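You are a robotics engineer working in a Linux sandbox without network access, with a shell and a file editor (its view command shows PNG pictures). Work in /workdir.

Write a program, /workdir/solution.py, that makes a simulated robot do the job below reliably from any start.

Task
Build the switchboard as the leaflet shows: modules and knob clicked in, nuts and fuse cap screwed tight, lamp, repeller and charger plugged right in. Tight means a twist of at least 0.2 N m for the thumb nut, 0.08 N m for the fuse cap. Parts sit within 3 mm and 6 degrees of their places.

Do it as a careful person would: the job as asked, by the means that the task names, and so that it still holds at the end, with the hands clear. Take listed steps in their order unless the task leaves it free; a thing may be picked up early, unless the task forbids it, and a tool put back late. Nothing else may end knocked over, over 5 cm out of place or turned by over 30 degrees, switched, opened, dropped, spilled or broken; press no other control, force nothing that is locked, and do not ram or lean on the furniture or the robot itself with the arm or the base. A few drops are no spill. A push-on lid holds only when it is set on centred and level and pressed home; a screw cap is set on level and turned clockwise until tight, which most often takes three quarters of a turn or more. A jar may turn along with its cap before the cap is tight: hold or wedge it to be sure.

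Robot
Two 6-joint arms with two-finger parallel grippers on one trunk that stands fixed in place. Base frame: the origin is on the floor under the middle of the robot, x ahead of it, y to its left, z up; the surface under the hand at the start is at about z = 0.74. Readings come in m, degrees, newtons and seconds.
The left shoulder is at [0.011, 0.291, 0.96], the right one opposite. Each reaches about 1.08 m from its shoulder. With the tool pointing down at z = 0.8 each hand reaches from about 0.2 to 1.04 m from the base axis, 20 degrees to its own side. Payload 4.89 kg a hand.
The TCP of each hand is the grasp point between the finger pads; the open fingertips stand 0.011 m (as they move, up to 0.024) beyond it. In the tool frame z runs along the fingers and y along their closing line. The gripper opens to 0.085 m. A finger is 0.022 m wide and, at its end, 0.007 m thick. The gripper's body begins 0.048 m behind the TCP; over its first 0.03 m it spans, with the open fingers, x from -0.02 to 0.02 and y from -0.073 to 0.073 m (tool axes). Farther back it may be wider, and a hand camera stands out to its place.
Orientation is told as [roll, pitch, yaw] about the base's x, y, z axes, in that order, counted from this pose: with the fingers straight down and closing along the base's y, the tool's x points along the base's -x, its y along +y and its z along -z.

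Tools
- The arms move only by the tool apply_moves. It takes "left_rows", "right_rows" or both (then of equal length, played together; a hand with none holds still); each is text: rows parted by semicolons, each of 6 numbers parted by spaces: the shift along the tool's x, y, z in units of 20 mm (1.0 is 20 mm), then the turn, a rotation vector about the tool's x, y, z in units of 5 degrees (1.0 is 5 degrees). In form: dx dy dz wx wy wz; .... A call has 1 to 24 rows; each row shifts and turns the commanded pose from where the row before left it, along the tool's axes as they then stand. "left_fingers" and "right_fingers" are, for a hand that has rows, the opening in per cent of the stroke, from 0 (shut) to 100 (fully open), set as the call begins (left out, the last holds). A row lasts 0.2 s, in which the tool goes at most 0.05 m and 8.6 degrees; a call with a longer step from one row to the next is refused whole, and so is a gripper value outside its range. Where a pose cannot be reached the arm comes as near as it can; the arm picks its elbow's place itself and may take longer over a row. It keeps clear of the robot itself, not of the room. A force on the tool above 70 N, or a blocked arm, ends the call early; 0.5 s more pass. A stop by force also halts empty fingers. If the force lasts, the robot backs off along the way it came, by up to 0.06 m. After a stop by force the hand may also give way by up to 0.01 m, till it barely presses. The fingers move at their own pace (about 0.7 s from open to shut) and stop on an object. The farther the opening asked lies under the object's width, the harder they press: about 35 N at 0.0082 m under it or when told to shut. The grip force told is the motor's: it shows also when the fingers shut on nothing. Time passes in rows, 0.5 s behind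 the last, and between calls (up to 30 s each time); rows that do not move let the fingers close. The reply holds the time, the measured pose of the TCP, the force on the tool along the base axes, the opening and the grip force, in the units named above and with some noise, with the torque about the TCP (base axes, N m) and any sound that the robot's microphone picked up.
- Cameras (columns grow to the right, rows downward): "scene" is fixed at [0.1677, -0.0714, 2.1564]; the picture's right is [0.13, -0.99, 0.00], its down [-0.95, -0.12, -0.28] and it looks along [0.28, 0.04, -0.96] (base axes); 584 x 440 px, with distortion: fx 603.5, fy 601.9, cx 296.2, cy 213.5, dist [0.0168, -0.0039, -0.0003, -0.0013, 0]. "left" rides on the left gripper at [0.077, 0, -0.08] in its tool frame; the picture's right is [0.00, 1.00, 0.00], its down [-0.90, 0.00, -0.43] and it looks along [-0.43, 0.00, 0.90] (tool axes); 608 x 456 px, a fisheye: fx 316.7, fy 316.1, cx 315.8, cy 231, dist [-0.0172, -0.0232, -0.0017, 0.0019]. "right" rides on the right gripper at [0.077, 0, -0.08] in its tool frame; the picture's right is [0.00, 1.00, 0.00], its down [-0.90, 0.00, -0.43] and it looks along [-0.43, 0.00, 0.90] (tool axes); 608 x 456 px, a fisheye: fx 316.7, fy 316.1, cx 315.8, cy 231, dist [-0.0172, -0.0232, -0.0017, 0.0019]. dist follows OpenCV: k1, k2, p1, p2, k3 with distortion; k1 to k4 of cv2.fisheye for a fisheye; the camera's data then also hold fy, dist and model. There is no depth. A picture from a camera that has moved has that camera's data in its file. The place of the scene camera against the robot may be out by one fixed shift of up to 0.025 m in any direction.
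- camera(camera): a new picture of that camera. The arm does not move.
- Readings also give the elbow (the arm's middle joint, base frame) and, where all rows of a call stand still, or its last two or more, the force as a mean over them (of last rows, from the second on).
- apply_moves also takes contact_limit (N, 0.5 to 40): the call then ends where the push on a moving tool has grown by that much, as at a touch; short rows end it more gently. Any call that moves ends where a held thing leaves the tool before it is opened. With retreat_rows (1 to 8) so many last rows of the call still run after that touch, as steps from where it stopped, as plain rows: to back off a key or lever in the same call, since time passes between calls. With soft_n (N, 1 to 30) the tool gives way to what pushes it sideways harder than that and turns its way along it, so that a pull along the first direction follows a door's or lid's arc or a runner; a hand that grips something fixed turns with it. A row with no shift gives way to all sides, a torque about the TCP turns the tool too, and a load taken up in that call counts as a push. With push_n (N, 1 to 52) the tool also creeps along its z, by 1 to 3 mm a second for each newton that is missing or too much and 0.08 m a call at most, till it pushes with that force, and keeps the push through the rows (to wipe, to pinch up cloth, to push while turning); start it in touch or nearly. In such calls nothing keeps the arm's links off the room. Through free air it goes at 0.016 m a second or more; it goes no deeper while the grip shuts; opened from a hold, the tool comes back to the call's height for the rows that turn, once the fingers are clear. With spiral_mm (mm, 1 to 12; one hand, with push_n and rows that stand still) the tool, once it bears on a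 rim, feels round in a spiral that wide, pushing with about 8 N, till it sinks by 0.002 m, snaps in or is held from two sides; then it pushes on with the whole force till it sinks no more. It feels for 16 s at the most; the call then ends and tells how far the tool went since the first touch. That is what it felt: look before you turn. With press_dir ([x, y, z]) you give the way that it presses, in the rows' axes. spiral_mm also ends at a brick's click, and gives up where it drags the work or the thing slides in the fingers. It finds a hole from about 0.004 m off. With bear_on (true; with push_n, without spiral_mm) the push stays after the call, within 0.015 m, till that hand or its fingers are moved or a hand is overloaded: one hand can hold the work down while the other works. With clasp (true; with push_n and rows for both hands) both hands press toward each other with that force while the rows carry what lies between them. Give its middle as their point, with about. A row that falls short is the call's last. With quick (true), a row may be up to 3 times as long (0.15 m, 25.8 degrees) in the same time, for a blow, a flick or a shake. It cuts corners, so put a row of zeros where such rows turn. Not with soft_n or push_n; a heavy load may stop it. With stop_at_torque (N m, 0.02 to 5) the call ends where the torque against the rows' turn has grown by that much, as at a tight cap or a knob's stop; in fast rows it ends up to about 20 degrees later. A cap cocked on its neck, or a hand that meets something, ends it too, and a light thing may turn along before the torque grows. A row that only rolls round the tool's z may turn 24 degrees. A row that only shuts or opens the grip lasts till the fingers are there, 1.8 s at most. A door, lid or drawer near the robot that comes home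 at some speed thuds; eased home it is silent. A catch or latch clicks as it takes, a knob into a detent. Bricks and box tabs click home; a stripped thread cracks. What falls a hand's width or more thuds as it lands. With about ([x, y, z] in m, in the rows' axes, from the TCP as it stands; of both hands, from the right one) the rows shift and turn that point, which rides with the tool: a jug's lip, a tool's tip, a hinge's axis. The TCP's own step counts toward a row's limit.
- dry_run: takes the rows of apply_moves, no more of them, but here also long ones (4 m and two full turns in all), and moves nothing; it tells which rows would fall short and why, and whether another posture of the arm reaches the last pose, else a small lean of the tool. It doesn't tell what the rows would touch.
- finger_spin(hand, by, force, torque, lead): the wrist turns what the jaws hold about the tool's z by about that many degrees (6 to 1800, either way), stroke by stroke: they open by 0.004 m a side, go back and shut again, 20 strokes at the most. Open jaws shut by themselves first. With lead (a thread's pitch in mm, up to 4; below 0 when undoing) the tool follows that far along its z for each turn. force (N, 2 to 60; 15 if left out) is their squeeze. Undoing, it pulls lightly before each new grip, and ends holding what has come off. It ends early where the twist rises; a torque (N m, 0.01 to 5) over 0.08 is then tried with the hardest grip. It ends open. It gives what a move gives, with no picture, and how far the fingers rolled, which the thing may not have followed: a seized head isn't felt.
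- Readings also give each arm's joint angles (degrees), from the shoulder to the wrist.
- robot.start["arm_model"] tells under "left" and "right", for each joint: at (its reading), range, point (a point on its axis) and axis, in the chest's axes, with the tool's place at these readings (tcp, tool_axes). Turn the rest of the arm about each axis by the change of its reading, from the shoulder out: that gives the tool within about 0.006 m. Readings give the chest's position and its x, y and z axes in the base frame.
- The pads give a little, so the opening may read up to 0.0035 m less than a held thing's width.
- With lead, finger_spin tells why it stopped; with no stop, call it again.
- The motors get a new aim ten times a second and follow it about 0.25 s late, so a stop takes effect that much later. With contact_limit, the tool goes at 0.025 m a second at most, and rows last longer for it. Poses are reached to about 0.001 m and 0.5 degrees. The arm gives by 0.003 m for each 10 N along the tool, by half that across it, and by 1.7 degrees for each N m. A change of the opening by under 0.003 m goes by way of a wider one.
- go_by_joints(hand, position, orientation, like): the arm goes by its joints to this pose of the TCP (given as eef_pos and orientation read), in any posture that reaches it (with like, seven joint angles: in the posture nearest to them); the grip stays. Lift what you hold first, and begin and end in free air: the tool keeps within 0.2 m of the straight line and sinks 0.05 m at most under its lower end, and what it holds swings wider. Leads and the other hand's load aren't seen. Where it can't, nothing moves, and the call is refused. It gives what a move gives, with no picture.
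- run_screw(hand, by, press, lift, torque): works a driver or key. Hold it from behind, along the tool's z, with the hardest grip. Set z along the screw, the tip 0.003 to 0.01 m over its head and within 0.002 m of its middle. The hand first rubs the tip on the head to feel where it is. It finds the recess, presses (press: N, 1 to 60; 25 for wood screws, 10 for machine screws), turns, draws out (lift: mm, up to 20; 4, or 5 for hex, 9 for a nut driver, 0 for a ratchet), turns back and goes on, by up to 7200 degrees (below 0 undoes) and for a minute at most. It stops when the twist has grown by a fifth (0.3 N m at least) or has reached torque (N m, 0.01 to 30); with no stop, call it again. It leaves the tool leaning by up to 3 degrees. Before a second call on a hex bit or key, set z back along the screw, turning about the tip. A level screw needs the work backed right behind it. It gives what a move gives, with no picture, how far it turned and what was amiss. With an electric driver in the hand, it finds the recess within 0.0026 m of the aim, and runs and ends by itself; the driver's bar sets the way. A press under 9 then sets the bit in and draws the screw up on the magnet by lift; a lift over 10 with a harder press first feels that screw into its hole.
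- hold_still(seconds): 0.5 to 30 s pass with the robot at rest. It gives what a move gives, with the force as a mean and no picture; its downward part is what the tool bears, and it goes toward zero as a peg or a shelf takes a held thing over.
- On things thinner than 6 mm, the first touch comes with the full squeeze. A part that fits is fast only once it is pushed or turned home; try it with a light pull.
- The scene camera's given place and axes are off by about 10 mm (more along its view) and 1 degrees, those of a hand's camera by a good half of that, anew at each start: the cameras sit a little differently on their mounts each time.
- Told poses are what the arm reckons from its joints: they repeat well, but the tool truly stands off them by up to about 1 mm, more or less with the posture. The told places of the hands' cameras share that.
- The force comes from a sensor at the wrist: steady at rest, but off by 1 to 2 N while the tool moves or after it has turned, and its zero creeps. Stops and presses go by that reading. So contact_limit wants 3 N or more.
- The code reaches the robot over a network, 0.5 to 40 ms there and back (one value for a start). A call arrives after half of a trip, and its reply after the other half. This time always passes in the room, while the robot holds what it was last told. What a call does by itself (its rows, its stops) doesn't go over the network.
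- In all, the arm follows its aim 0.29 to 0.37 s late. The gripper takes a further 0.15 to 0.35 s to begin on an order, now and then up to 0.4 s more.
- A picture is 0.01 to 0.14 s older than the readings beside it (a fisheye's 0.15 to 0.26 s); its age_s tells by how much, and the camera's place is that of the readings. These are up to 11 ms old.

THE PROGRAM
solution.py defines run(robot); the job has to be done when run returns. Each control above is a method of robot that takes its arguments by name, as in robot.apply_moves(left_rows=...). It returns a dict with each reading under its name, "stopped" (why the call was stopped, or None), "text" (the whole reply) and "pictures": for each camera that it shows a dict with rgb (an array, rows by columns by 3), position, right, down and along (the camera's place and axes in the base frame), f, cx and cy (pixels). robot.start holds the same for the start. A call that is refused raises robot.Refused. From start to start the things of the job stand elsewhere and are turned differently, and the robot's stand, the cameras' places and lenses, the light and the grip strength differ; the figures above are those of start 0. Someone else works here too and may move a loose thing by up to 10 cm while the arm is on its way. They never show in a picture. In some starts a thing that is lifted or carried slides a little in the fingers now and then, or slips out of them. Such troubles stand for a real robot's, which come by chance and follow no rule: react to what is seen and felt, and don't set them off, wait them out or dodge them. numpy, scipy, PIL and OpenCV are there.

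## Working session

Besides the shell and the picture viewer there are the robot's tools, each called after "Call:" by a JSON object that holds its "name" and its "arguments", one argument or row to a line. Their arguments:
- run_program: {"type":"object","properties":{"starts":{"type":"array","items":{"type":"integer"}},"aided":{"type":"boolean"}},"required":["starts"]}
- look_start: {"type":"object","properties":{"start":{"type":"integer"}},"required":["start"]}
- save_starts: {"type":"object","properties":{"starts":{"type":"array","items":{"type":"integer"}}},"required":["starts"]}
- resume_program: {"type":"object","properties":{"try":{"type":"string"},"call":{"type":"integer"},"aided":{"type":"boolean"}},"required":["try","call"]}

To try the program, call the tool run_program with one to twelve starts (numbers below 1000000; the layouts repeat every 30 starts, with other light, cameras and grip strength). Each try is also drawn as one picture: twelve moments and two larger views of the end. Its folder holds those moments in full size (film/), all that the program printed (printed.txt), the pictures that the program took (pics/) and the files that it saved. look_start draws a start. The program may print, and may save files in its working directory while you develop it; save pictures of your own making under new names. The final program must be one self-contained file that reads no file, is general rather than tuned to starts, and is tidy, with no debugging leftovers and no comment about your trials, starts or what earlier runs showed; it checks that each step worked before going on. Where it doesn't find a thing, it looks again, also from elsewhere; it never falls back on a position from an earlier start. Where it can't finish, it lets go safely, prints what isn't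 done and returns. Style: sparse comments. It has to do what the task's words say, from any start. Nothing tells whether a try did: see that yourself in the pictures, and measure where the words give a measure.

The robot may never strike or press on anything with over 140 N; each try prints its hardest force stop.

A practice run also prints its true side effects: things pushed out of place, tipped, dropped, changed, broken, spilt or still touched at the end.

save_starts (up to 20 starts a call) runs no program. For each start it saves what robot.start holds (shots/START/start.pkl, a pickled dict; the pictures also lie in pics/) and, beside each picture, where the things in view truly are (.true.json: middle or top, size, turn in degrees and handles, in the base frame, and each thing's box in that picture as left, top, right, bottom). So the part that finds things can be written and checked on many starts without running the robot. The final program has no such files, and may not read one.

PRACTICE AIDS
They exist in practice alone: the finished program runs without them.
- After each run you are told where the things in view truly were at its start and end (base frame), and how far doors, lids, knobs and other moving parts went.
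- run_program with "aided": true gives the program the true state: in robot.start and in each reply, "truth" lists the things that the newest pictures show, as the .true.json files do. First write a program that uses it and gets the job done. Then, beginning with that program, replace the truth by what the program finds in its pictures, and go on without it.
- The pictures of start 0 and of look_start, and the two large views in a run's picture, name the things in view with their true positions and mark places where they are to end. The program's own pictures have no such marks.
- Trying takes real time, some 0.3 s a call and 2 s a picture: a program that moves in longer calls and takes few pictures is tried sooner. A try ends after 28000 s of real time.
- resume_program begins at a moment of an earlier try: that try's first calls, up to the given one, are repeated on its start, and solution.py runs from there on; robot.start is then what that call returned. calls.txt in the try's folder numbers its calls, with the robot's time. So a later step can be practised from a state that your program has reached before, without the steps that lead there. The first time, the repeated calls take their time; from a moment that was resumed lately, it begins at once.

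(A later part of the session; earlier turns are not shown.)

```bash
cd /workdir && cat src/c_vision.py; cat dev/harness.py dev/e0.py dev/e5.py dev/ev.sh dev/lm.sh
```

```text
# ---------------------------------------------------------------- pictures

# Each colour from shade to glare, against the bench: log R/G, log B/G, log brightness, spreads of the first two.
TONES = {
    BENCH: [(0, -.07, -1, .014, .03), (0, -.02, -.35, .009, .016), (0, 0, .15, .008, .012)],
    WOOD: [(.37, -.5, -1.45, .05, .08), (.31, -.38, -.6, .035, .06), (.29, -.3, -.35, .035, .06),
           (.19, -.08, -.15, .03, .04)],
    WHITE: [(.11, -.15, -.8, .045, .06), (.07, -.02, -.2, .022, .035), (.055, .045, .4, .015, .022),
            (.02, .06, .6, .03, .05)],
    CREAM: [(.125, -.21, -.9, .03, .045), (.11, -.13, -.3, .02, .03), (.08, -.04, .45, .013, .022)],
    DARK: [(.28, -.42, -1.95, .06, .09), (.1, -.15, -1.85, .07, .08), (.03, -.03, -1.45, .04, .05),
           (.04, .01, -.9, .022, .03), (.05, .05, -.1, .013, .02)],
    GREY: [(.18, -.28, -1.4, .07, .09), (.035, 0, -.9, .022, .035), (.025, .055, -.2, .01, .016)],
    RED: [(1.15, -.6, -1.5, .16, .15), (1.2, -.17, -.65, .15, .07), (.6, 0, -.15, .09, .04), (.25, .05, .3, .05, .03)],
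    GREEN: [(-.55, -.85, -1.6, .13, .12), (-.66, -.58, -.7, .08, .08), (-.25, -.2, -.1, .06, .06)],
    BLUE: [(-.4, .3, -1.6, .16, .17), (-.55, .62, -.75, .12, .09), (-.3, .5, -.45, .08, .07), (-.08, .26, 0, .05, .06)],
    SKY: [(-.31, .15, -1, .05, .07), (-.31, .29, .15, .025, .03)],
    YELLOW: [(.22, -1.25, -1, .04, .17), (.19, -1.05, 0, .022, .11), (.13, -.55, .3, .025, .12)],
    BRASS: [(.48, -1.8, -1.2, .13, .35), (.31, -1.2, -.6, .035, .25), (.28, -.95, .2, .035, .13),
            (.05, -.55, .45, .05, .15), (.02, -.12, .62, .03, .07)],
    ORANGE: [(.68, -2.3, -.4, .05, .3), (.65, -.9, -.2, .05, .2), (.55, -.8, -.9, .06, .15), (.35, -.35, .3, .07, .1)],
}


@functools.cache
def colour_table():
    """For each tint and brightness, how much (-1 to 1) it speaks for each colour."""
    u, v, light = np.meshgrid(0.06 * np.sinh((np.arange(96) - 46) / 12), 0.08 * np.sinh((np.arange(96) - 54) / 12),
                              np.arange(32) / 10 - 2.4, indexing='ij', sparse=True)
    density = np.zeros((ANY + 1, 96, 96, 32))
    for colour, knots in TONES.items():
        line = np.concatenate([np.linspace(a, b, 12) for a, b in zip(knots, knots[1:])])
        for u0, v0, light0, du, dv in line:
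            density[colour] += (np.exp(-0.5 * ((u - u0) / du) ** 2) / du * np.exp(-0.5 * ((v - v0) / dv) ** 2) / dv
                                * np.exp(-0.5 * ((light - light0) / 0.2) ** 2) / len(line))
    ground = density[BENCH] + density[WOOD]
    things = density.sum(0) - ground
    against = np.array([density[WOOD] + things, density[BENCH] + things] + [ground + 0.03 * things] * (ANY - 1))
    table = (density - against) / (density + against + 0.3)
    table[ANY] = -0.3 * table[:2].max(0)
    table[WOOD] = np.maximum(table[WOOD], -0.5 - 0.5 * table[BENCH])
    table[DARK] = np.maximum(table[DARK], np.minimum(np.clip(-2 * (light + 0.95), -1, 0.6),
                                                     0.2 - table[[RED, GREEN, BLUE, BRASS]].max(0)))
    return np.moveaxis(table, 0, -1).astype(np.float32)


def sample(image, uv):
    return cv2.remap(image, uv.astype(np.float32), None, cv2.INTER_LINEAR)


class View:
    """A picture from a hand camera."""

    def __init__(self, picture, arm):
        self.arm, self.tool, self.opening = arm, arm.tool.copy(), round(arm.width)
        self.picture, self.rgb = picture, picture['rgb']
        self.focal = np.array([picture['f'], picture['fy']])
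        self.middle = np.array([picture['cx'], picture['cy']])
        self.lens = np.r_[picture['dist'][::-1], 1]
        self.image = cv2.GaussianBlur(self.rgb.astype(np.float32), (0, 0), 0.7)
        self.place()

    def place(self):
        """Takes up the camera's mount, and marks the pixels that neither the lens's rim nor the hand hides."""
        self.pose = self.tool @ self.arm.mount
        self.eye = self.pose[:3, 3]
        free = np.zeros(self.rgb.shape[:2], np.uint8)
        cv2.circle(free, tuple(self.middle.astype(int)), int(self.focal[0]), 1, -1)
        for solid in gripper(self.opening).solids[:-3]:
            free &= ~self.cover(apply(self.tool, solid.edges[:, :3]))
        self.free = cv2.erode(free, np.ones((7, 7), np.uint8), borderValue=0).astype(np.float32)

    def project(self, points):
        q = (points - self.eye) @ self.pose[:3, :3]
        r = np.hypot(q[..., 0], q[..., 1]) + 1e-12
        theta = np.minimum(np.arctan2(r, q[..., 2]), 1.5)
        return q[..., :2] * (theta * np.polyval(self.lens, theta * theta) / r)[..., None] * self.focal + self.middle

    def cover(self, points):
        """The pixels that the hull of some points covers."""
        area = np.zeros(self.rgb.shape[:2], np.uint8)
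        points = points[(points - self.eye) @ self.pose[:3, 2] > 0]
        if len(points):
            cv2.fillConvexPoly(area, cv2.convexHull(self.project(points).round().astype(np.int32)), 1)
        return area

    def rays(self, uv):
        q = (uv - self.middle) / self.focal
        r = theta = norm(q) + 1e-12
        for _ in range(5):
            theta = r / np.polyval(self.lens, theta * theta)
        return np.concatenate([q * (np.sin(theta) / r)[..., None], np.cos(theta)[..., None]], -1) @ self.pose[:3, :3].T

    def votes(self, rgb):
        """How much pixels speak for each colour."""
        level = rgb / self.arm.white.astype(np.float32) + 0.03
        u = np.arcsinh(np.log(level[..., 0] / level[..., 1]) / 0.06) * 12 + 46.5
        v = np.arcsinh(np.log(level[..., 2] / level[..., 1]) / 0.08) * 12 + 54.5
        light = np.log(level.mean(-1)) * 10 + 24.5
        votes = colour_table()[u.clip(0, 95).astype(int), v.clip(0, 95).astype(int), light.clip(0, 31).astype(int)]
        for colour in (WHITE, CREAM, BRASS):
            votes[(rgb[..., 0] > 245) & (rgb[..., 1] > 190), colour] = 0.8
        return votes

    def votes_at(self, uv):
        return self.votes(sample(self.image, uv))

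    def agreement(self, profile, colours):
        """How well the colours on the two sides of each step suit those of the shape."""
        votes = self.votes(profile)
        rows = np.arange(len(colours))
        result = 1.0
        for side, own, other in ((votes[:, :-10], *colours.T), (votes[:, 10:], *colours.T[::-1])):
            known = ((own != NOTHING) & (own != ANY))[:, None]
            outside = ((own == NOTHING) & (other != ANY))[:, None]
            result = result * (1 + 0.8 * known * np.minimum(side[rows, :, own], 0)
                               - 0.4 * outside * np.maximum(side[rows, :, other], 0))
        return result


class Change(View):
    """A view that speaks against things where an earlier one from the same place shows the same."""

    def __init__(self, view, before, moved_by):
        vars(self).update(vars(view))
        uv = plane(*map(np.arange, view.free.shape), 0)[..., 1::-1]
        uv = before.project(apply(inverse(moved_by), view.eye + 0.27 * view.rays(uv)))
        free = view.free * sample(before.free, uv) > 0.9
        earlier = before.image * np.median(view.image[free] / (sample(before.image, uv)[free] + 0.1), 0)
        was = min((sample(earlier, uv + step) for step in itertools.product(range(-4, 5), repeat=2)),
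                  key=lambda image: np.abs(image - view.image)[free].mean())
        near = np.ones((3, 3), np.uint8)
        change = np.maximum(view.image - cv2.dilate(was, near), cv2.erode(was, near) - view.image).max(-1)
        fresh = cv2.morphologyEx((free & (change > 3 + 0.08 * was.mean(-1))).astype(np.uint8), cv2.MORPH_OPEN, near)
        self.fresh = cv2.erode(cv2.dilate(fresh, near, iterations=5), near, iterations=4).astype(np.float32)

    def votes_at(self, uv):
        votes, fresh = super().votes_at(uv), sample(self.fresh, uv)[..., None]
        votes[..., ANY] = 0.7
        return fresh * votes + (1 - fresh) * (0.4 * votes - 0.6)


def first_depth(things, eye, rays):
    """How far each ray from eye goes before it meets one of the things."""
    depth = np.full(len(rays), np.inf)
    for thing in things:
        shape, T, to = thing.shape, thing.pose, thing.centre - eye
        near = np.flatnonzero(to @ to - (rays @ to) ** 2 < shape.radius ** 2)
        if len(near):
            depth[near] = np.minimum(depth[near], shape.cast(apply(inverse(T), eye), rays[near] @ T[:3, :3])[0])
    return depth


class Edges:
    """The steps in colour that a view shows across the outline of a shape."""

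    def __init__(self, view, shape, T, reach, others):
        index, across, colours = shape.outline(apply(inverse(T), view.eye))
        points = apply(T, shape.edges[index, :3])
        uv = view.project(points)
        seen = first_depth(others, view.eye, unit(points - view.eye)) > norm(points - view.eye) - 1.5 * MM
        if len(index):
            seen &= sample(view.free, uv[None])[0] > 0.9
        self.count = seen.sum()
        if not self.count:
            return
        index, across, colours, self.points, self.uv = index[seen], across[seen], colours[seen], points[seen], uv[seen]
        slope = np.stack([view.project(self.points + 1e-5 * e) - self.uv for e in np.eye(3)], -1) / 1e-5
        along = np.einsum('nij,nj->ni', slope, shape.edges[index, 3:6] @ T[:3, :3].T)
        self.length = norm(along) * shape.edges[index, 13]
        along = unit(along)
        normal = along[:, ::-1] * (-1, 1)
        normal *= np.sign(np.einsum('ni,nij,nj->n', normal, slope, across @ T[:3, :3].T))[:, None]
        self.slope = np.einsum('ni,nij->nj', normal, slope)
        self.index, self.normal = index, normal

        steps = np.arange(-reach - 2.5, reach + 2.6, 0.5)
        line = self.uv[:, None] + steps[:, None] * normal[:, None]
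        profile = sum(sample(view.image, line + k * along[:, None]) for k in (-1.2, 0, 1.2)) / 3
        change = norm(profile[:, 5:-3] - profile[:, 3:-5])
        before, here, after = change[:, :-2], change[:, 1:-1], change[:, 2:]
        floor = 2.0 + 0.025 * profile[:, 5:-5].mean(-1)
        strength = (here >= before) * (here > after) * here ** 2 / (here ** 2 + floor ** 2) * (here > 0.6 * floor)
        strength *= sample(view.free, line[:, 5:-5]) * view.agreement(profile, colours)
        offset = steps[5:-5] + 0.25 * (before - after) / np.minimum(before - 2 * here + after, -1e-6)
        best = np.argsort(-strength, 1)[:, :5]
        self.strength = np.take_along_axis(strength, best, 1)
        self.offset = np.take_along_axis(offset, best, 1) * (self.strength > 0)


def fit(shape, start, views, spread, reaches=(8, 4, 3), others=(), axes=None, mount=False):
    """Draws a shape's outline onto the edges in the views.

    spread tells how far the start may be off (mm and degrees, along axes). With mount, the camera's
    turn about the TCP is fitted too. Gives the pose and the share of the outline that lies on edges.
    """
    T = start.copy()
    frame = np.kron(np.eye(2), np.eye(3) if axes is None else axes[:3, :3])
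    scale = np.r_[np.array(spread[:3]) * MM, np.radians(spread[3:])]
    rest = [0.01 if mount else 1e-8] * 3 + [0.4 * MM if len(views) > 1 else 1e-8] * (3 * len(views))
    prior = np.diag(1 / np.r_[scale, rest] ** 2)
    prior[:6, :6] = frame @ prior[:6, :6] @ frame.T
    total, support = np.zeros(len(prior)), 0.0
    for reach in reaches:
        centre = apply(T, shape.centre)
        found, rows = [], []
        for i, view in enumerate(views):
            sway = slice(9 + 3 * i, 12 + 3 * i)
            e = Edges(view, shape, shift(*total[sway]) @ T, reach, others)
            if e.count:
                J = np.zeros((e.count, len(prior)))
                J[:, :3] = J[:, sway] = e.slope
                J[:, 3:6] = np.cross(e.points - centre, e.slope)
                J[:, 6:9] = -np.cross(e.points - view.tool[:3, 3], e.slope) @ view.tool[:3, :3]
                found.append(e)
                rows.append(J)
        if sum(e.count for e in found) < 8:
            return T, 0.0
        J = np.concatenate(rows)
        offset, strength, length = (np.concatenate([getattr(e, name) for e in found])
                                    for name in ('offset', 'strength', 'length'))
        x = np.zeros(len(prior))
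        for blur in np.geomspace(reach / 2, max(0.6, reach / 8), 10):
            pull = strength * np.exp(-0.5 * ((offset - (J @ x)[:, None]) / blur) ** 2)
            hold = pull.sum(1) + 1e-9
            weight = hold / (hold + 0.25) * length / (2 * blur ** 2)
            x = np.linalg.solve(J.T @ (J * weight[:, None]) + prior,
                                J.T @ (weight * (pull * offset).sum(1) / hold) - prior @ total)
        total += x
        T = shift(*x[:3]) @ about(centre, pose(rotation(x[3:6]))) @ T
        close = strength * np.exp(-0.5 * (offset - (J @ x)[:, None]) ** 2)
        support = length @ close.max(1) / length.sum()
        if mount:
            views[0].arm.mount = pose(rotation(x[6:9])) @ views[0].arm.mount
            for view in views:
                view.place()
    return T, support


def find_fingers(views):
    """Shifts the camera's mount till the open fingers stand where the mean of the views shows them."""
    arm = views[0].arm
    mean = copy.copy(views[0])
    mean.image = np.mean([view.image for view in views], 0)
    mean.free = np.ones_like(mean.free)
    solids = gripper(STROKE).solids
    pads = Shape([Solid(s.corners / MM, ANY, crease=80) for s in solids[:2]])
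    index, across, colours = gripper(STROKE).outline(arm.mount[:3, 3])
    rim = (colours.min(1) == NOTHING) & (gripper(STROKE).owner[index] < 2)
    points = gripper(STROKE).edges[index[rim], :3]
    outward = across[rim] * np.where(colours[rim, 1:] == NOTHING, 1.2, -1.2) * MM
    shifts = np.array(list(itertools.product(np.arange(-24, 25, 1.5) * MM, repeat=3)))[::2]
    light = np.minimum(mean.image.mean(-1), 0.7 * np.median(mean.image))
    inside, outside = (sample(light, mean.project(apply(mean.tool, points + s * outward + shifts[:, None])))
                       for s in SIDES)
    T = mean.tool @ shift(*shifts[(outside - inside).sum(1).argmax()])
    T, _ = fit(pads, T, [mean], (3, 3, 3, 1e-3, 1e-3, 1e-3), (6, 4, 3, 3), [Thing(Kind('hand', DARK, solids[2:]), T)])
    arm.mount = inverse(T) @ mean.tool @ arm.mount
    for view in views:
        view.place()


def bench_colour(views):
    """The commonest dull colour at the height of the bench."""
    spots = np.stack(np.meshgrid(np.arange(0.3, 0.9, 0.005), np.arange(-0.5, 0.4, 0.005), BENCH_Z), -1)[:, :, 0]
    pixels = []
    for view in views:
        uv = view.project(spots)
        pixels.append(sample(cv2.blur(view.image, (5, 5)), uv)[sample(view.free, uv) > 0.9] + 1)
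    pixels = np.concatenate(pixels)
    tint = np.log(pixels[:, ::2] / pixels[:, 1:2])
    bins = np.arange(-0.35, 0.2, 0.01)
    counts = ndimage.gaussian_filter(np.histogram2d(*tint.T, (bins, bins))[0], 1)
    peak = bins[list(np.unravel_index(counts.argmax(), counts.shape))] + 0.005
    alike = norm(tint - peak) < 0.03
    return np.insert(np.exp(tint[alike].mean(0)), 1, 1) * np.median(pixels[alike, 1])
import pickle as _pk, time as _time, base64 as _b64, traceback as _tb
np.set_printoptions(precision=2,suppress=True,linewidth=170)
STATE=None;STRICT=False
#STATE
KN={k.name:k for k in list(globals().values()) if isinstance(k,Kind)}
PICS=[];CHK={};LOGF=open('log.txt','w')
def six(T):return np.r_[T[:3,3]*1e3,Rotation.from_matrix(T[:3,:3]).as_euler('xyz',degrees=True)]
class Spy:
    place=None
    def __init__(s,r):
        s.r=r;s.n=STATE['n'] if STATE else 0;s.start=STATE['start'] if STATE else r.start;s.truth=None;s.loud=False;s.Refused=r.Refused
    def __getattr__(s,name):
        def f(**k):
            o=getattr(s.r,name)(**k);s.n+=1
            if o.get('truth'):s.truth=o['truth']
            h=k.get('hand') or ('left' if 'left_rows' in k else 'right')
            if name!='camera':
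                extra=[l for l in o['text'].split('\n') if l.strip() and not l.startswith(('clock','left_','right_','chest','stops so')) and 'joints allow' not in l]
                line=f"{s.n} t{o['clock']:.0f} {h[0]} {name if name!='apply_moves' else ''} { {a:(b.count(';')+1 if 'rows' in a else np.round(b,2).tolist()) for a,b in k.items() if a!='hand'} } p{np.array(o[h+'_eef_pos'])*1e3} o{o[h+'_orientation']} F{o[h+'_force']} M{o[h+'_torque']} w{o[h+'_grip_width']*1e3:.1f} g{o[h+'_finger_force']} {extra or ''}"
            else:line=f'{s.n} camera {k} pic {len(PICS)}'
            print(line,file=LOGF,flush=True)
            if s.loud:print(line)
            return o
        return f
_look=Arm.look
def _l(arm):
    v=_look(arm);p={k:x for k,x in v.picture.items() if k!='rgb'};p.update(tool=arm.tool.copy(),arm=arm.name,width=arm.width,call=arm.robot.n,mount=arm.mount,white=arm.white,truth=arm.robot.truth,
      things=[(t.kind.name,arm.tool@arm.hold if t is arm.held else t.pose.copy()) for t in JOB.bench.things],held=JOB.bench.things.index(arm.held) if arm.held else None);v.number=len(PICS);PICS.append(p);return v
Arm.look=_l
def checkpoint(name):
    j=JOB;st={k:v for k,v in j.robot.start.items() if k not in('truth',)};st['pictures']={c:{k:v for k,v in p.items() if k!='rgb'} for c,p in st['pictures'].items()}
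    CHK[name]=dict(n=j.robot.n,start=st,things=[(t.kind.name,{k:copy.deepcopy(v) for k,v in vars(t).items() if k not in('kind','shape','tried')}) for t in j.bench.things],lim=(j.bench.low,j.bench.high),done={STEPS.index(s):j.bench.things.index(t) for s,t in j.done.items()},
        arms={a.name:({k:copy.deepcopy(v) for k,v in vars(a).items() if k not in('robot','held','reply','lost')},j.bench.things.index(a.held) if a.held else None) for a in(j.left,j.right)})
    print('CHK',name,j.robot.n,file=LOGF,flush=True)
def begin(robot):
    global JOB,SPY
    SPY=Spy(robot);JOB=j=Job(SPY)
    if STATE:
        for n,d in STATE['things']:t=Thing(KN[n],d['pose']);vars(t).update(d);j.bench.things.append(t)
        j.bench.low,j.bench.high=STATE['lim'];j.done={STEPS[s]:j.bench.things[t] for s,t in STATE['done'].items()}
        for a in(j.left,j.right):d,h=STATE['arms'][a.name];vars(a).update(d);a.held=None if h is None else j.bench.things[h]
    return j
def note(*a):print('#',*a,file=LOGF,flush=True)
def f1(v):return ' '.join('%.1f'%x for x in v)
def wrapm(C,name,after=None,before=None):
    f=getattr(C,name)
    def g(*a,**k):
        if before:before(*a,**k)
        t0=_time.process_time();r=f(*a,**k)
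        if after:after(r,*a,**k)
        if _time.process_time()-t0>20 and name in('plan','detour','review'):note('slow',name,round(_time.process_time()-t0))
        return r
    setattr(C,name,g)
import sys as _sys
_fit=fit
def fit(shape,start,views,*a,**k):
    T,s=_fit(shape,start,views,*a,**k);c=_sys._getframe(1).f_code.co_name
    if c in('check_hold','sight_box','take_aim','calibrate'):
        ax=k.get('axes');ax=start if ax is None else pose(ax[:3,:3],start[:3,3]);note(' fit',c,[v.number for v in views],f1(six(inverse(ax)@T@inverse(start)@ax)),'s%.2f'%s)
    return T,s
_refine=refine
def refine(t,views,*a,**k):
    P=t.pose;_refine(t,views,*a,**k);c=_sys._getframe(1).f_code.co_name
    if c in('study','grip','sits'):note(' refine',c,t.kind.name,[v.number for v in views],f1(six(inverse(P)@t.pose)),'s%.2f l%.2f'%(t.support,t.likeness))
    return t
EVENTS=[]
def event(s):EVENTS.append(f'{SPY.n}:{s}');note('EVENT',s)
def _plan(p,*a):note(' plan',p and ('cost %.2f lean %.0f w%s slack %s/%s'%(p.cost,angle(p.grasp.pose[:3,2],-EZ),p.grasp.width,p.slack,p.leaving_slack),f1(six(p.grasp.pose)),f1(six(p.place))))
wrapm(Bench,'plan',_plan)
wrapm(Bench,'detour',lambda r,b,arm,t,p:event('detour '+t.kind.name+' FAILS'*(not r)))
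wrapm(Job,'attempt',before=lambda j,arm,s:(note('STEP',STEPS.index(s),s.kind.name),checkpoint(f's{STEPS.index(s)}') if f's{STEPS.index(s)}' not in CHK else 0))
wrapm(Job,'recover',before=lambda j,arm:event('TROUBLE '+str(_sys.exc_info()[1])[:110]))
wrapm(Job,'insert',lambda r,j,arm,s,p:(note(' insert',r,'clicked'*arm.clicked,f1(six(inverse(p)@arm.tool@arm.hold))),r or event('no entry '+s.kind.name)),lambda j,arm,s,p:setattr(SPY,'place',(arm,p)))
_co=Job.attempt
def _att(j,arm,s,N=collections.Counter()):
    N[s]+=1
    if len(EVENTS)>2 and len({e.split(':')[1] for e in EVENTS[-3:]})==1 and 'TROUBLE' in EVENTS[-1]:raise RuntimeError('same trouble thrice')
    if any('not to be found' in e for e in EVENTS[-1:]) and STRICT:raise RuntimeError('not found thrice')
    return _co(j,arm,s)
Job.attempt=_att
import warnings;warnings.simplefilter('ignore',UserWarning)
wrapm(Job,'let_go',before=lambda *a:setattr(SPY,'place',None))
wrapm(Job,'sits',lambda r,j,t,*a:r or event('does not sit '+t.kind.name))
wrapm(Lookout,'review',lambda r,j,arm,p:event('review %s -> %d things'%(f1(p*1e3),len(j.bench.things))))
wrapm(Lookout,'study',lambda r,j,arm,t:note(' study',t.kind.name,f1(six(t.pose))) if r else event('gone '+t.kind.name))
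_ff=find_fallen
def find_fallen(kind,views,others,low,high,hints):
    t=_ff(kind,views,others,low,high,hints);FALLS.append(dict(kind=kind.name,views=[v.number for v in views],before=[v.number for v in JOB.noted[0]],then=JOB.noted[1],hints=hints,things=[(t.kind.name,t.pose,t.seat) for t in others],found=t and t.pose,n=SPY.n))
    event('on box %s %s'%([v.number for v in views],t and f1(six(inverse(JOB.bench.the(BOX).pose)@t.pose))+' s%d l%d'%(100*t.support,100*t.likeness)));return t
FALLS=[]
wrapm(Lookout,'survey',lambda r,j:[note(t.kind.name,f1(six(t.pose))) for t in j.bench.things])
wrapm(Arm,'read',lambda r,arm,*a:SPY.place and arm is SPY.place[0] and note('   at',f1(six(inverse(SPY.place[1])@arm.tool@arm.hold))))
_run=run
def main(j):
    global Job
    if STATE:j.survey=lambda:None
    J=Job;Job=lambda r:j
    try:_run(j.robot)
    finally:Job=J
def run(robot):
    t0=_time.time();j=begin(robot)
    try:main(j)
    except Exception:print(_tb.format_exc()[-900:] if 'thrice' not in _tb.format_exc()[-40:] else 'thrice')
    checkpoint('end');print('calls',SPY.n,'pics',len(PICS),'real %.0f cpu %.0f'%(_time.time()-t0,_time.process_time()),len(EVENTS),'events','MB',__import__('resource').getrusage(0).ru_maxrss//1024)
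    _pk.dump(CHK,open('chk.pkl','wb'));_pk.dump(FALLS,open('falls.pkl','wb'))
    _pk.dump(PICS,open('pics.pkl','wb'))
# recovery test: the harness itself lets some parts fall on the way to the box
STRICT=True;SHARE=(.7,.3)
_go=Lookout.go;_R={};_SEEN=set()
def _g(j,arm,goal,opening=None):
    if arm.held and _sys._getframe(1).f_code.co_name=='take_aim':
        step=_sys._getframe(1).f_locals['step']
        rng=_R.setdefault(0,np.random.default_rng(int(j.robot.start['pictures']['scene']['rgb'].sum())))
        if step not in _SEEN:
            _SEEN.add(step)
            if rng.random()<SHARE[not step.kind.large]*(1.7 if STEPS.index(step)>10 else 1):
                path=j.bench.route(arm,goal,0);n=min(len(path),int(len(path)*rng.uniform(.45,1.05)))
                arm.send(path[:n]);t=arm.held;w=arm.width
                event('DROP %s at %s'%(t.kind.name,f1(apply(inverse(j.bench.the(BOX).pose),(arm.tool@arm.hold)[:3,3])*1e3)))
                arm.held=None;arm.fingers(w+8);arm.move(up(arm.aim,35));arm.held=t;arm.fingers(0)
    return _go(j,arm,goal,opening)
Lookout.go=_g
#!/bin/bash
for r in /workdir/runs/$1*; do echo "== $(basename $r): $(awk '/^[0-9]/{n=$1} /EVENT/{if(/review.*22 things/||/slipped out/&&d){d=0;next}; d=/DROP/; sub(/# EVENT /,""); sub(/TROUBLE the /,"!"); sub(/TROUBLE /,"!"); gsub(/\.[0-9]/,""); sub(/review.*->/,"rev"); sub(/ things/,""); sub(/on box \[[0-9, ]*\]/,"box"); sub(/ at .*/,""); sub(/thumb /,""); printf "%s:%s; ", n, $0}' $r/log.txt | cut -c1-${2:-900})"; done
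#!/bin/bash
/workdir/dev/lg.sh $1 $2 $3 ${4:-260} | grep -v "# at"
```

```bash
cd /workdir && cat dev/lg.sh; grep -c "pop" runs/0{26,27,28,29,30,31}_*/log.txt | grep -v ":0"; grep -h "pop" runs/0{26,27,28,29,30,31}_*/log.txt | cut -c1-330
```

```text
#!/bin/bash
# lg.sh run from to  : log between two call numbers, compact
awk -v a=$2 -v b=$3 '/^[0-9]/{n=$1} n>=a&&n<=b' /workdir/runs/$1*/log.txt | sed -E "s/'//g; s/(left|right)_//g; s/, /,/g; s/stopped in row ([0-9]+) \((left|right) hand\): the force on the tool changed by as much[^\"]*/TOUCH\1/; s/; the commanded pose is now the measured one/;RESET/; s/press_dir: \[[^]]*\],//; s/camera \{[^}]*\}//; s/ +/ /g; s/the (left|right) tool went since the first touch/went/" | cut -c1-${4:-260}
runs/028_start32/log.txt:1
runs/028_start49/log.txt:1
runs/029_start53/log.txt:1
runs/029_start54/log.txt:1
runs/029_start57/log.txt:1
runs/029_start59/log.txt:1
runs/030_start43/log.txt:1
484 t1329 r  {'right_fingers': 51.58, 'right_rows': 3} p[592.5  -6.  842.8] o[0.9, -51.5, -5.4] F[0.0, -0.1, -0.2] M[0.01, -0.02, 0.01] w43.6 g0.0 ['heard: pop']
542 t1504 r  {'right_fingers': 56.27, 'right_rows': 3} p[580.3 -17.8 838.1] o[0.5, -0.7, -60.0] F[0.0, 0.0, -0.1] M[0.0, -0.01, 0.0] w47.5 g0.0 ['heard: pop']
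247 t476 r  {'push_n': 8, 'press_dir': [0.08, 0.01, 1.0], 'spiral_mm': 4, 'right_rows': 5} p[575.9  -2.2 822.6] o[-1.2, -4.4, -2.8] F[1.1, -0.3, 0.2] M[0.08, -0.02, -0.04] w45.9 g24.5 ['the right tool went since the first touch: [-0.0011, 0.0013, -0.0102]', 'heard: pop', 'stopped in row 5 (right hand): it sank and bears again, o
564 t1506 r  {'right_fingers': 51.58, 'right_rows': 3} p[625.2   1.  849.7] o[1.1, 46.0, -2.8] F[0.5, 0.2, -1.1] M[0.0, 0.17, 0.01] w43.7 g0.1 ['heard: pop']
239 t459 r  {'right_rows': 21} p[374.9  22.2 861.5] o[-0.4, 0.0, 89.7] F[-0.8, -1.8, 9.8] M[-0.22, -0.11, 0.06] w46.0 g21.9 ['heard: pop']
313 t633 r  {'right_rows': 19} p[649.9  15.7 868.1] o[-0.4, -0.7, 0.3] F[1.7, -4.4, 23.0] M[-0.46, 0.48, -0.15] w46.0 g33.6 ['heard: pop']
268 t539 r  {'push_n': 8, 'press_dir': [0.06, 0.0, 1.0], 'spiral_mm': 4, 'right_rows': 5} p[447.4 110.5 828.1] o[-0.5, -2.1, -1.2] F[-0.1, 0.5, 1.0] M[-0.05, -0.01, 0.0] w45.8 g24.9 ['the right tool went since the first touch: [0.0, 0.0014, -0.0071]', 'heard: pop', 'stopped in row 5 (right hand): it sank and bears again, or is h
```

```bash
cd /workdir && cat src/a_geom.py | head -120; free -m; nproc
```

```text
"""Builds the switchboard of the leaflet with two arms and their hand cameras."""
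import collections
import contextlib
import copy
import functools
import itertools
import re

import cv2
import numpy as np
from scipy import ndimage
from scipy.spatial import ConvexHull
from scipy.spatial.transform import Rotation

MM = 1e-3
EX, EY, EZ = np.eye(3)


class Trouble(Exception):
    """A step did not work out."""


# ---------------------------------------------------------------- poses

def pose(R=None, p=(0, 0, 0)):
    T = np.eye(4)
    if R is not None:
        T[:3, :3] = R
    T[:3, 3] = p
    return T


def shift(x=0.0, y=0.0, z=0.0):
    return pose(p=(x, y, z))


def up(T, mm):
    return shift(z=mm * MM) @ T


def rotation(vector):
    return cv2.Rodrigues(np.asarray(vector, float))[0]


def turn(axis, degrees):
    return pose(rotation(np.radians(degrees) * np.asarray(axis, float)))


def rotvec(R):
    return Rotation.from_matrix(R[:3, :3]).as_rotvec()


def inverse(T):
    return pose(T[:3, :3].T, -T[:3, :3].T @ T[:3, 3])


def apply(T, points):
    return np.asarray(points) @ T[:3, :3].T + T[:3, 3]


def norm(v):
    return np.linalg.norm(v, axis=-1)


def unit(v):
    return v / (norm(v)[..., None] + 1e-12)


def wrap(degrees, period=360):
    return (degrees + period / 2) % period - period / 2


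def heading(v):
    return np.degrees(np.arctan2(v[1], v[0]))


def angle(a, b):
    return np.degrees(np.arccos(np.clip(unit(a) @ unit(b), -1, 1)))


def gap(A, B):
    """Distance (m) and angle (degrees) between two poses."""
    return norm(A[:3, 3] - B[:3, 3]), np.degrees(norm(rotvec(inverse(A) @ B)))


def plane(xs, ys, z):
    return np.stack(np.broadcast_arrays(np.asarray(xs)[:, None], ys, z), -1)


def about(point, T):
    return shift(*point) @ T @ shift(*-np.asarray(point))


def blend(A, B, share):
    R = A[:3, :3] @ rotation(share * rotvec(inverse(A) @ B))
    return pose(R, A[:3, 3] + share * (B[:3, 3] - A[:3, 3]))


# ---------------------------------------------------------------- shapes

COLOURS = ('bench', 'wood', 'white', 'cream', 'dark', 'grey', 'red', 'green', 'blue', 'sky',
           'yellow', 'brass', 'orange', 'any')
BENCH, WOOD, WHITE, CREAM, DARK, GREY, RED, GREEN, BLUE, SKY, YELLOW, BRASS, ORANGE, ANY = range(len(COLOURS))
NOTHING = -1


class Solid:
    """A convex piece of one colour, given by its corners in mm. A faint one has no edges to go by."""

    def __init__(self, corners, colour, crease=40, pitch=1.5, faint=False):
        self.colour, self.faint = colour, faint
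        hull = ConvexHull(np.asarray(corners, float) * MM)
        self.corners = hull.points[hull.vertices]
        self.planes = np.unique(hull.equations.round(7) + 0.0, axis=0)
        self.low, self.high = self.corners.min(0), self.corners.max(0)
        self.centre = (self.low + self.high) / 2
        self.radius = norm(self.corners - self.centre).max()
        self.triangles = hull.points[hull.simplices]
        self.normals = hull.equations[:, :3]
        rows = []
               total        used        free      shared  buff/cache   available
Mem:            3984         364        2887          13         976        3620
Swap:              0           0           0
2
```

```bash
cd /workdir && dev/lg.sh 028_start32 478 487 300; echo; dev/lg.sh 028_start49 535 545 300; echo;  dev/lg.sh 029_start54 557 582 300
```

```text
478 pic 109
# fit check_hold [109] 0.3 -0.1 0.2 0.0 -0.0 -0.0 s0.77
# fit check_hold [109] -0.1 -0.1 -0.4 0.0 0.1 0.0 s0.78
# fit check_hold [109] 0.9 -0.0 -1.6 -0.0 -1.2 -0.0 s0.80
# fit sight_box [109] -0.5 0.1 -1.3 0.1 -0.0 0.2 s0.74
# fit take_aim [109] -0.5 -0.2 -0.0 -0.0 0.0 0.1 s0.80
479 t1317 r {soft_n: 30,rows: 1} p[590.8 -5.5 873.5] o[0.1,-49.3,-5.1] F[0.0,0.0,-0.3] M[0.01,0.02,0.01] w38.0 g44.2
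# at -0.2 0.5 29.6 0.1 0.1 -0.2
480 t1318 r {soft_n: 30,rows: 3} p[590.8 -5.6 865.6] o[0.6,-49.7,-5.5] F[-0.2,0.1,-0.4] M[-0.01,-0.01,-0.02] w38.0 g43.5
# at -0.2 0.3 21.8 -0.3 -0.2 -0.3
481 t1319 r {contact_limit: 4,rows: 9} p[591.4 -5.3 860.9] o[0.6,-49.8,-5.5] F[0.5,-0.1,0.5] M[0.05,0.02,0.01] w38.0 g43.3 ["TOUCH4"]
# at 0.1 -0.4 17.1 -0.4 -0.2 -0.3
482 t1325 r {push_n: 8,spiral_mm: 4,rows: 5} p[592.8 -6. 847.9] o[0.8,-50.9,-5.2] F[0.5,-0.2,1.6] M[0.08,0.0,0.01] w38.0 g43.7 [went: [0.0015,-0.0008,-0.0126],stopped in row 5 (right hand): it sank and bears again,or is held from two sides;RESET]
# at -0.3 -2.6 4.5 -1.5 -0.3 0.2
# insert True -0.3 -2.6 4.5 -1.5 -0.3 0.2
483 t1327 r {push_n: 24,rows: 5} p[592.3 -5.8 843.3] o[0.9,-51.6,-5.4] F[-0.5,-1.3,21.8] M[-0.12,-0.02,0.0] w38.0 g43.3 [heard: snap]
# at -0.2 -2.5 0.1 -2.2 -0.4 0.1
484 t1329 r {fingers: 51.58,rows: 3} p[592.5 -6. 842.8] o[0.9,-51.5,-5.4] F[0.0,-0.1,-0.2] M[0.01,-0.02,0.01] w43.6 g0.0 [heard: pop]
485 t1330 r {soft_n: 30,rows: 1} p[592.5 -6. 842.8] o[0.9,-50.8,-5.4] F[-0.3,0.1,-0.3] M[-0.02,-0.06,0.01] w43.6 g0.0
486 t1332 r {rows: 7} p[592.3 -6.2 898.2] o[0.9,-50.8,-5.4] F[0.1,-0.1,-0.6] M[-0.01,-0.05,-0.01] w43.6 g0.1
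487 pic 110
# fit sight_box [110] -0.0 0.1 0.0 0.0 0.0 -0.1 s0.75
# refine sits charger [110] 0.3 0.0 -1.0 0.1 -1.9 2.7 s0.59 l0.85
# STEP 17 repeller
CHK s17 487

535 t1487 r {rows: 17} p[579.4 -18.7 867. ] o[-0.1,0.2,-59.5] F[-3.1,-2.2,-3.9] M[0.34,-0.43,-0.02] w42.0 g35.6
536 pic 121
# fit check_hold [121] -0.8 -0.1 -0.2 -0.0 0.3 0.0 s0.82
# fit check_hold [121] -0.1 -0.2 0.8 0.3 -0.0 -0.0 s0.82
# fit check_hold [121] -0.4 -0.1 -0.4 -0.0 0.5 0.0 s0.83
# fit sight_box [121] -0.6 -0.2 -0.1 -0.0 -0.0 0.1 s0.72
# fit take_aim [121] -0.4 -0.2 -0.0 0.0 -0.0 -0.0 s0.86
537 t1488 r {soft_n: 30,rows: 1} p[579.5 -18.7 867.1] o[-0.1,0.2,-59.5] F[0.2,0.3,-0.3] M[-0.04,0.03,0.0] w42.0 g36.0
# at -1.0 0.4 29.6 0.2 0.1 0.3
538 t1490 r {soft_n: 30,rows: 3} p[581. -18.3 859.1] o[-0.1,0.2,-60.0] F[0.1,-0.3,-0.5] M[0.06,0.03,-0.02] w42.0 g35.6
# at 0.5 -0.1 21.6 0.2 0.1 -0.2
539 t1492 r {contact_limit: 4,rows: 9} p[580.8 -18.5 847.5] o[-0.1,0.3,-59.9] F[-0.1,0.1,-3.3] M[0.04,-0.01,0.05] w42.0 g35.6 ["TOUCH6"]
# at 0.3 -0.2 10.0 0.3 0.1 -0.1
540 t1500 r {push_n: 8,spiral_mm: 4,rows: 5} p[579.7 -18. 840.3] o[1.0,-0.8,-60.0] F[0.6,0.2,0.4] M[-0.05,0.02,0.15] w42.0 g35.6 [went: [-0.0014,0.0001,-0.0035],stopped in row 5 (right hand): it sank and bears again,or is held from two sides;RESET]
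# at 0.1 0.2 2.8 -0.8 -1.0 -0.2
# insert True 0.1 0.2 2.8 -0.8 -1.0 -0.2
541 t1502 r {push_n: 24,rows: 5} p[580.3 -17.7 838. ] o[0.6,-0.8,-60.0] F[-3.5,-2.9,23.5] M[-0.14,0.47,0.14] w42.0 g35.7 [heard: snap]
# at 0.6 0.2 0.5 -0.8 -0.6 -0.2
542 t1504 r {fingers: 56.27,rows: 3} p[580.3 -17.8 838.1] o[0.5,-0.7,-60.0] F[0.0,0.0,-0.1] M[0.0,-0.01,0.0] w47.5 g0.0 [heard: pop]
543 t1505 r {soft_n: 30,rows: 1} p[580.3 -17.9 838.1] o[1.0,-0.5,-60.0] F[0.0,-0.2,0.0] M[0.03,0.0,0.0] w47.5 g0.1
544 t1507 r {rows: 7} p[580.5 -17.7 892.7] o[1.0,-0.5,-60.0] F[-0.1,-0.1,0.0] M[0.02,-0.03,0.01] w48.0 g0.1
545 pic 122
# fit sight_box [122] 0.2 -0.1 0.1 -0.0 -0.0 0.0 s0.70
# refine sits repeller [122] 0.1 0.1 0.0 0.5 -1.0 -0.2 s0.83 l0.72
# STEP 18 lamp
CHK s18 545

557 t1490 r {soft_n: 30,rows: 1} p[622.9 2.1 879.9] o[0.3,40.7,-4.0] F[0.0,0.7,-0.4] M[-0.08,-0.01,0.06] w38.0 g44.1 
# at -1.5 5.3 31.8 5.0 0.2 -0.3
558 t1492 r {soft_n: 30,rows: 4} p[619.3 1.3 869.4] o[0.0,45.5,-4.2] F[0.8,-0.1,-0.5] M[0.01,0.08,-0.01] w38.0 g43.6 
# at -0.3 -1.2 22.1 0.2 -0.0 -0.3
559 t1493 r {soft_n: 30,rows: 2} p[620.7 0.7 869.3] o[0.0,45.5,-3.7] F[-1.1,-0.2,0.2] M[0.02,-0.18,-0.02] w38.0 g44.0 
# at 0.3 0.2 22.0 0.2 -0.0 0.2
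560 t1494 r {contact_limit: 4,rows: 9} p[620.7 0.9 863.8] o[0.0,45.5,-3.7] F[0.3,0.3,1.1] M[-0.05,0.05,0.04] w38.0 g44.2 ["TOUCH4"]
# at 0.1 0.2 16.5 0.2 -0.0 0.2
561 t1500 r {push_n: 8,spiral_mm: 4,rows: 5} p[624.8 1.1 853.6] o[0.9,45.6,-2.8] F[0.6,0.7,1.4] M[-0.01,-0.06,0.05] w38.0 g43.7 [went: [0.004,0.0,-0.0101],stopped in row 5 (right hand): it sank and bears again,or is held from two sides;RESET]
# at -0.7 4.3 6.4 0.1 0.6 0.5
# insert True -0.7 4.3 6.4 0.1 0.6 0.5
562 t1502 r {push_n: 24,rows: 5} p[625.2 0.9 851.7] o[1.1,46.1,-2.8] F[-2.8,-0.3,22.0] M[-0.04,0.28,0.01] w38.0 g44.1 
# at -0.6 4.5 4.6 -0.4 0.7 0.3
563 t1504 r {push_n: 32,rows: 5} p[625. 1.1 848.8] o[1.1,46.1,-2.8] F[-4.3,-0.5,25.8] M[0.0,0.32,-0.01] w38.0 g43.9 
# at -0.8 4.3 1.7 -0.4 0.7 0.3
564 t1506 r {fingers: 51.58,rows: 3} p[625.2 1. 849.7] o[1.1,46.0,-2.8] F[0.5,0.2,-1.1] M[0.0,0.17,0.01] w43.7 g0.1 [heard: pop]
565 t1507 r {soft_n: 30,rows: 1} p[625.2 1. 849.7] o[1.1,46.0,-2.8] F[0.0,0.4,0.1] M[-0.05,0.0,0.04] w43.7 g0.0 
566 t1509 r {rows: 7} p[625.3 1.1 905. ] o[1.1,46.0,-2.8] F[0.2,-0.1,0.2] M[0.01,-0.01,-0.02] w43.7 g0.0 
567 pic 130
# fit sight_box [130] -0.1 -0.4 -0.2 -0.0 0.0 -0.0 s0.70
# refine sits charger [130] 0.0 -0.1 4.2 0.0 -0.2 -0.2 s0.62 l0.77
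# EVENT does not sit charger
568 t1515 r {fingers: 100.0,rows: 20} p[604. -24. 941.7] o[-0.5,-4.4,82.5] F[-0.8,1.8,0.0] M[-0.12,-0.23,-0.15] w84.9 g0.0 
569 pic 131
570 t1518 r {fingers: 100.0,rows: 16} p[581.5 5.4 942. ] o[-0.1,-4.3,-7.0] F[0.3,0.2,0.6] M[-0.03,0.03,-0.02] w84.9 g0.0 
571 pic 132
# fit sight_box [131,132] 0.1 0.3 -0.3 -0.0 -0.0 0.1 s0.74
# refine sits charger [131,132] -0.0 0.1 0.9 0.7 0.1 0.4 s0.66 l0.85
# EVENT TROUBLE the charger is not fast
572 t1520 r {fingers: 100.0,rows: 3} p[581.5 5.4 942.1] o[-0.1,-4.3,-7.0] F[0.4,0.1,0.9] M[-0.02,0.03,-0.02] w84.9 g0.0 
573 t1521 r {soft_n: 30,rows: 1} p[581.5 5.4 942. ] o[-0.1,-4.3,-7.0] F[0.0,0.1,-0.3] M[-0.01,0.0,0.0] w84.9 g0.2 
574 t1523 r {rows: 7} p[581.2 5.1 997.2] o[-0.1,-4.3,-7.0] F[0.0,0.4,-0.1] M[-0.07,0.01,-0.02] w84.9 g0.0 
# STEP 16 charger
575 t1527 r {fingers: 100.0,rows: 16} p[606.2 -9.3 915.5] o[0.2,-4.6,82.7] F[-1.4,1.3,-0.7] M[-0.04,-0.27,-0.14] w84.9 g0.1 
576 pic 133
577 t1531 r {fingers: 100.0,rows: 16} p[596.1 3.8 915.2] o[0.1,-4.6,-7.6] F[0.3,-0.1,0.2] M[0.02,0.04,0.0] w84.9 g0.1 
578 pic 134
# refine study charger [133,134] 0.2 -0.6 1.1 0.4 -0.5 0.8 s0.67 l0.85
# study charger 607.4 2.3 812.0 -0.0 -0.0 -93.1
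# plan (cost 0.03 lean 0 w38 slack 6/3,0.0 0.0 37.8 -180.0 0.0 -90.0,607.4 2.3 812.0 -0.0 -0.0 -93.1)
579 t1534 r {fingers: 58.62,rows: 6} p[607.8 2.9 884.8] o[0.1,0.0,-3.0] F[0.2,0.3,0.9] M[-0.05,0.03,-0.01] w49.9 g0.1 
580 pic 135
# refine grip charger [135] 0.0 -0.2 -0.2 -0.4 -0.2 -1.2 s0.66 l0.87
# refine grip charger [133,134,135,135] -0.1 -0.1 -0.1 -0.2 0.1 -0.4 s0.65 l0.87
581 t1535 r {soft_n: 30,rows: 1} p[607.8 3. 884.8] o[0.1,0.0,-3.0] F[0.2,0.0,-0.4] M[-0.01,0.02,-0.01] w49.9 g0.0 
582 t1536 r {soft_n: 30,rows: 3} p[607.1 1.7 877.7] o[0.1,0.0,-3.5] F[0.9,0.1,-0.4] M[-0.01,0.13,0.02] w49.9 g0.1 
```

```bash
cd /workdir && dev/lg.sh 029_start53 243 252 300; echo; dev/lg.sh 030_start43 264 273 300; echo;  dev/lg.sh 029_start57 236 242 300; echo; dev/lg.sh 029_start59 310 316 300
```

```text
243 pic 64
# fit check_hold [64] -0.5 0.1 0.1 0.0 -0.2 -0.1 s0.53
# fit check_hold [64] 0.2 -0.1 0.4 -0.2 0.0 0.2 s0.52
# fit check_hold [64] 1.9 0.0 0.1 0.0 4.7 0.0 s0.64
# fit sight_box [64] 0.3 0.1 0.1 0.0 -0.1 0.1 s0.73
# fit take_aim [64] 0.1 -0.1 -0.0 -0.0 0.0 -0.0 s0.84
244 t459 r {soft_n: 30,rows: 1} p[577.9 -3.6 856.3] o[-0.1,-0.3,-2.4] F[-0.3,0.1,-0.4] M[0.0,-0.03,0.0] w45.9 g24.9 
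# at -2.9 -0.3 33.9 0.0 4.4 0.2
245 t461 r {soft_n: 30,rows: 3} p[577.3 -3.3 849. ] o[-0.4,-4.5,-2.4] F[-0.5,0.4,0.0] M[-0.05,-0.06,-0.01] w45.9 g24.9 
# at -0.1 -0.3 26.6 -0.3 0.2 0.1
246 t463 r {contact_limit: 4,rows: 11} p[576.7 -3.8 835.1] o[-0.1,-4.4,-2.5] F[0.3,0.6,-2.0] M[-0.05,0.12,-0.04] w45.9 g24.6 ["TOUCH7"]
# at -0.7 -0.5 12.7 0.0 0.3 0.1
247 t476 r {push_n: 8,spiral_mm: 4,rows: 5} p[575.9 -2.2 822.6] o[-1.2,-4.4,-2.8] F[1.1,-0.3,0.2] M[0.08,-0.02,-0.04] w45.9 g24.5 [went: [-0.0011,0.0013,-0.0102],heard: pop,stopped in row 5 (right hand): it sank and bears again,or is held from two sides;RESET]
# at -1.6 0.2 0.2 -1.1 0.3 -0.3
# insert True -1.6 0.2 0.2 -1.1 0.3 -0.3
248 t478 r {push_n: 24,rows: 5} p[576.1 -2.1 820.7] o[-0.5,-4.4,-2.8] F[-3.0,-2.9,23.1] M[0.29,0.3,0.07] w45.9 g24.5 [heard: snap]
# at -1.4 0.8 -1.7 -0.4 0.3 -0.3
249 t480 r {fingers: 57.56,rows: 3} p[576.2 -2.3 820.8] o[-0.4,-4.3,-2.8] F[0.6,-0.3,-0.2] M[0.04,0.08,0.0] w49.0 g0.1 
250 t480 r {soft_n: 30,rows: 1} p[576.2 -2. 820.9] o[-1.1,-4.2,-2.7] F[-0.7,-0.2,-0.5] M[0.03,-0.11,0.01] w49.3 g0.1 
251 t482 r {rows: 7} p[576.8 -3.1 875.2] o[-1.1,-4.3,-2.8] F[-0.2,0.6,0.1] M[-0.05,-0.04,-0.03] w49.3 g0.0 
252 pic 65
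# fit sight_box [65] 1.1 0.0 -0.1 0.0 0.0 -0.7 s0.75
# refine sits switch [65] 0.0 -0.3 -0.8 -1.2 -0.3 -0.3 s0.74 l0.58
# STEP 6 switch
CHK s6 252

264 pic 79
# fit check_hold [79] 0.1 0.1 0.1 -0.0 -0.2 0.0 s0.48
# fit check_hold [79] -0.1 -0.1 -0.5 -0.0 0.2 -0.0 s0.48
# fit check_hold [79] 1.2 0.1 0.7 -0.0 3.7 0.1 s0.66
# fit sight_box [79] -0.0 0.0 0.3 0.1 0.0 -0.1 s0.63
# fit take_aim [79] -0.1 -0.3 -0.0 -0.0 -0.0 0.0 s0.69
265 t526 r {soft_n: 30,rows: 1} p[448.6 109.7 857. ] o[0.1,0.3,-1.3] F[-0.2,0.2,-0.1] M[-0.02,-0.02,-0.01] w45.8 g24.8 
# at 2.3 -0.5 32.5 -0.0 -3.5 0.0
266 t528 r {soft_n: 30,rows: 3} p[447.6 109.1 851.1] o[-0.1,-3.2,-1.3] F[0.6,-0.2,-0.1] M[0.03,0.07,0.0] w45.8 g24.5 
# at 0.4 0.3 26.6 0.2 -0.0 0.0
267 t530 r {contact_limit: 4,rows: 11} p[447.2 109.1 836.2] o[0.0,-3.1,-1.3] F[0.2,0.2,-2.0] M[0.02,0.06,0.0] w45.8 g24.2 ["TOUCH8"]
# at 0.8 0.2 11.7 0.1 -0.1 0.0
268 t539 r {push_n: 8,spiral_mm: 4,rows: 5} p[447.4 110.5 828.1] o[-0.5,-2.1,-1.2] F[-0.1,0.5,1.0] M[-0.05,-0.01,0.0] w45.8 g24.9 [went: [0.0,0.0014,-0.0071],heard: pop,stopped in row 5 (right hand): it sank and bears again,or is held from two sides;RESET]
# at 1.5 -0.8 3.6 0.6 -1.1 0.1
# insert True 1.5 -0.8 3.6 0.6 -1.1 0.1
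269 t540 r {push_n: 24,rows: 5} p[448.2 111. 822.8] o[-0.4,-2.2,-1.1] F[-1.6,-3.1,20.4] M[-0.14,0.11,0.03] w45.8 g24.6 [heard: snap]
# at 0.6 -1.4 -1.7 0.5 -1.0 0.2
270 t542 r {fingers: 57.44,rows: 3} p[448.3 111. 822.8] o[-0.4,-2.1,-1.1] F[-0.2,0.9,0.4] M[-0.13,-0.03,-0.02] w48.6 g0.0 
271 t543 r {soft_n: 30,rows: 1} p[448.3 111. 822.9] o[-0.4,-2.1,-1.1] F[0.0,0.4,-0.2] M[-0.05,0.0,0.0] w48.6 g0.1 
272 t546 r {rows: 7} p[448.2 110.9 878. ] o[-0.4,-2.1,-1.1] F[0.0,-0.6,0.0] M[0.1,0.0,-0.01] w49.3 g0.0 
273 pic 80
# fit sight_box [80] -1.0 0.8 0.1 -0.0 -0.0 0.2 s0.69
# refine sits switch [80] 0.1 0.5 0.6 1.8 -0.4 -0.9 s0.85 l0.80
# STEP 5 switch
CHK s5 273

236 t451 r {contact_limit: 6,rows: 2} p[ 439.8 -246.2 785.7] o[-0.1,-0.1,-29.3] F[-0.1,0.5,0.6] M[-0.08,-0.02,0.01] w58.0 g0.0 
237 t453 r {fingers: 0.0,rows: 3} p[ 439.8 -246.2 785.9] o[-0.1,-0.1,-29.3] F[-0.3,0.0,0.8] M[-0.01,-0.04,0.0] w46.0 g22.3 
238 t454 r {rows: 4} p[ 439.8 -246.2 815.5] o[0.1,0.2,-29.3] F[0.0,0.1,-0.4] M[-0.01,0.0,-0.02] w46.0 g22.8 
239 t459 r {rows: 21} p[374.9 22.2 861.5] o[-0.4,0.0,89.7] F[-0.8,-1.8,9.8] M[-0.22,-0.11,0.06] w46.0 g21.9 [heard: pop]
240 pic 64
# fit check_hold [64] 2.0 -1.3 0.0 -0.0 -0.0 -0.0 s0.14
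# fit check_hold [64] -0.3 0.0 9.5 -0.1 0.2 0.1 s0.30
# fit check_hold [64] 11.0 -0.2 -11.9 0.1 18.2 -0.2 s0.54
# fit sight_box [64] -0.0 -0.3 -0.3 -0.1 0.0 -0.0 s0.67
# fit take_aim [64] -0.3 0.1 0.0 0.0 -0.0 0.0 s0.88
# EVENT TROUBLE the switch has slid too far in the fingers
241 t461 r {rows: 4} p[374.1 22.2 886.6] o[-0.1,-0.1,89.5] F[-0.4,1.5,-3.6] M[-0.18,-0.09,0.06] w46.0 g21.5 
242 t466 r {rows: 19} p[ 439.5 -246.4 790.7] o[0.4,-18.2,-0.4] F[-0.2,-0.4,-0.4] M[0.04,-0.04,0.02] w46.0 g21.6 

310 t625 r {contact_limit: 6,rows: 2} p[ 489.5 -336.9 786.6] o[-0.1,0.0,-89.7] F[0.6,0.0,0.3] M[0.0,0.08,0.01] w58.4 g0.1 
311 t627 r {fingers: 0.0,rows: 3} p[ 489.4 -336.8 786.7] o[-0.1,0.0,-89.7] F[0.3,0.0,0.1] M[0.01,0.04,0.01] w46.0 g33.5 
312 t628 r {rows: 4} p[ 489.1 -336.5 816.2] o[-0.1,0.0,-89.7] F[0.3,0.3,-0.6] M[-0.04,0.04,-0.02] w46.0 g33.6 
313 t633 r {rows: 19} p[649.9 15.7 868.1] o[-0.4,-0.7,0.3] F[1.7,-4.4,23.0] M[-0.46,0.48,-0.15] w46.0 g33.6 [heard: pop]
314 t634 r {rows: 5} p[648.7 18.2 864.9] o[0.5,-0.1,0.4] F[-1.7,-3.2,35.9] M[-0.46,0.52,-0.14] w46.0 g34.0 
# EVENT TROUBLE the arm fell short
315 t636 r {rows: 4} p[647.2 18.2 879.7] o[0.6,0.6,0.4] F[3.4,1.7,4.4] M[-0.23,0.55,-0.11] w46.0 g33.6 
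316 t641 r {rows: 19} p[ 491.4 -336.7 801.8] o[-0.2,-0.1,0.1] F[3.6,1.8,4.7] M[-0.23,0.58,-0.11] w46.0 g33.8 
```

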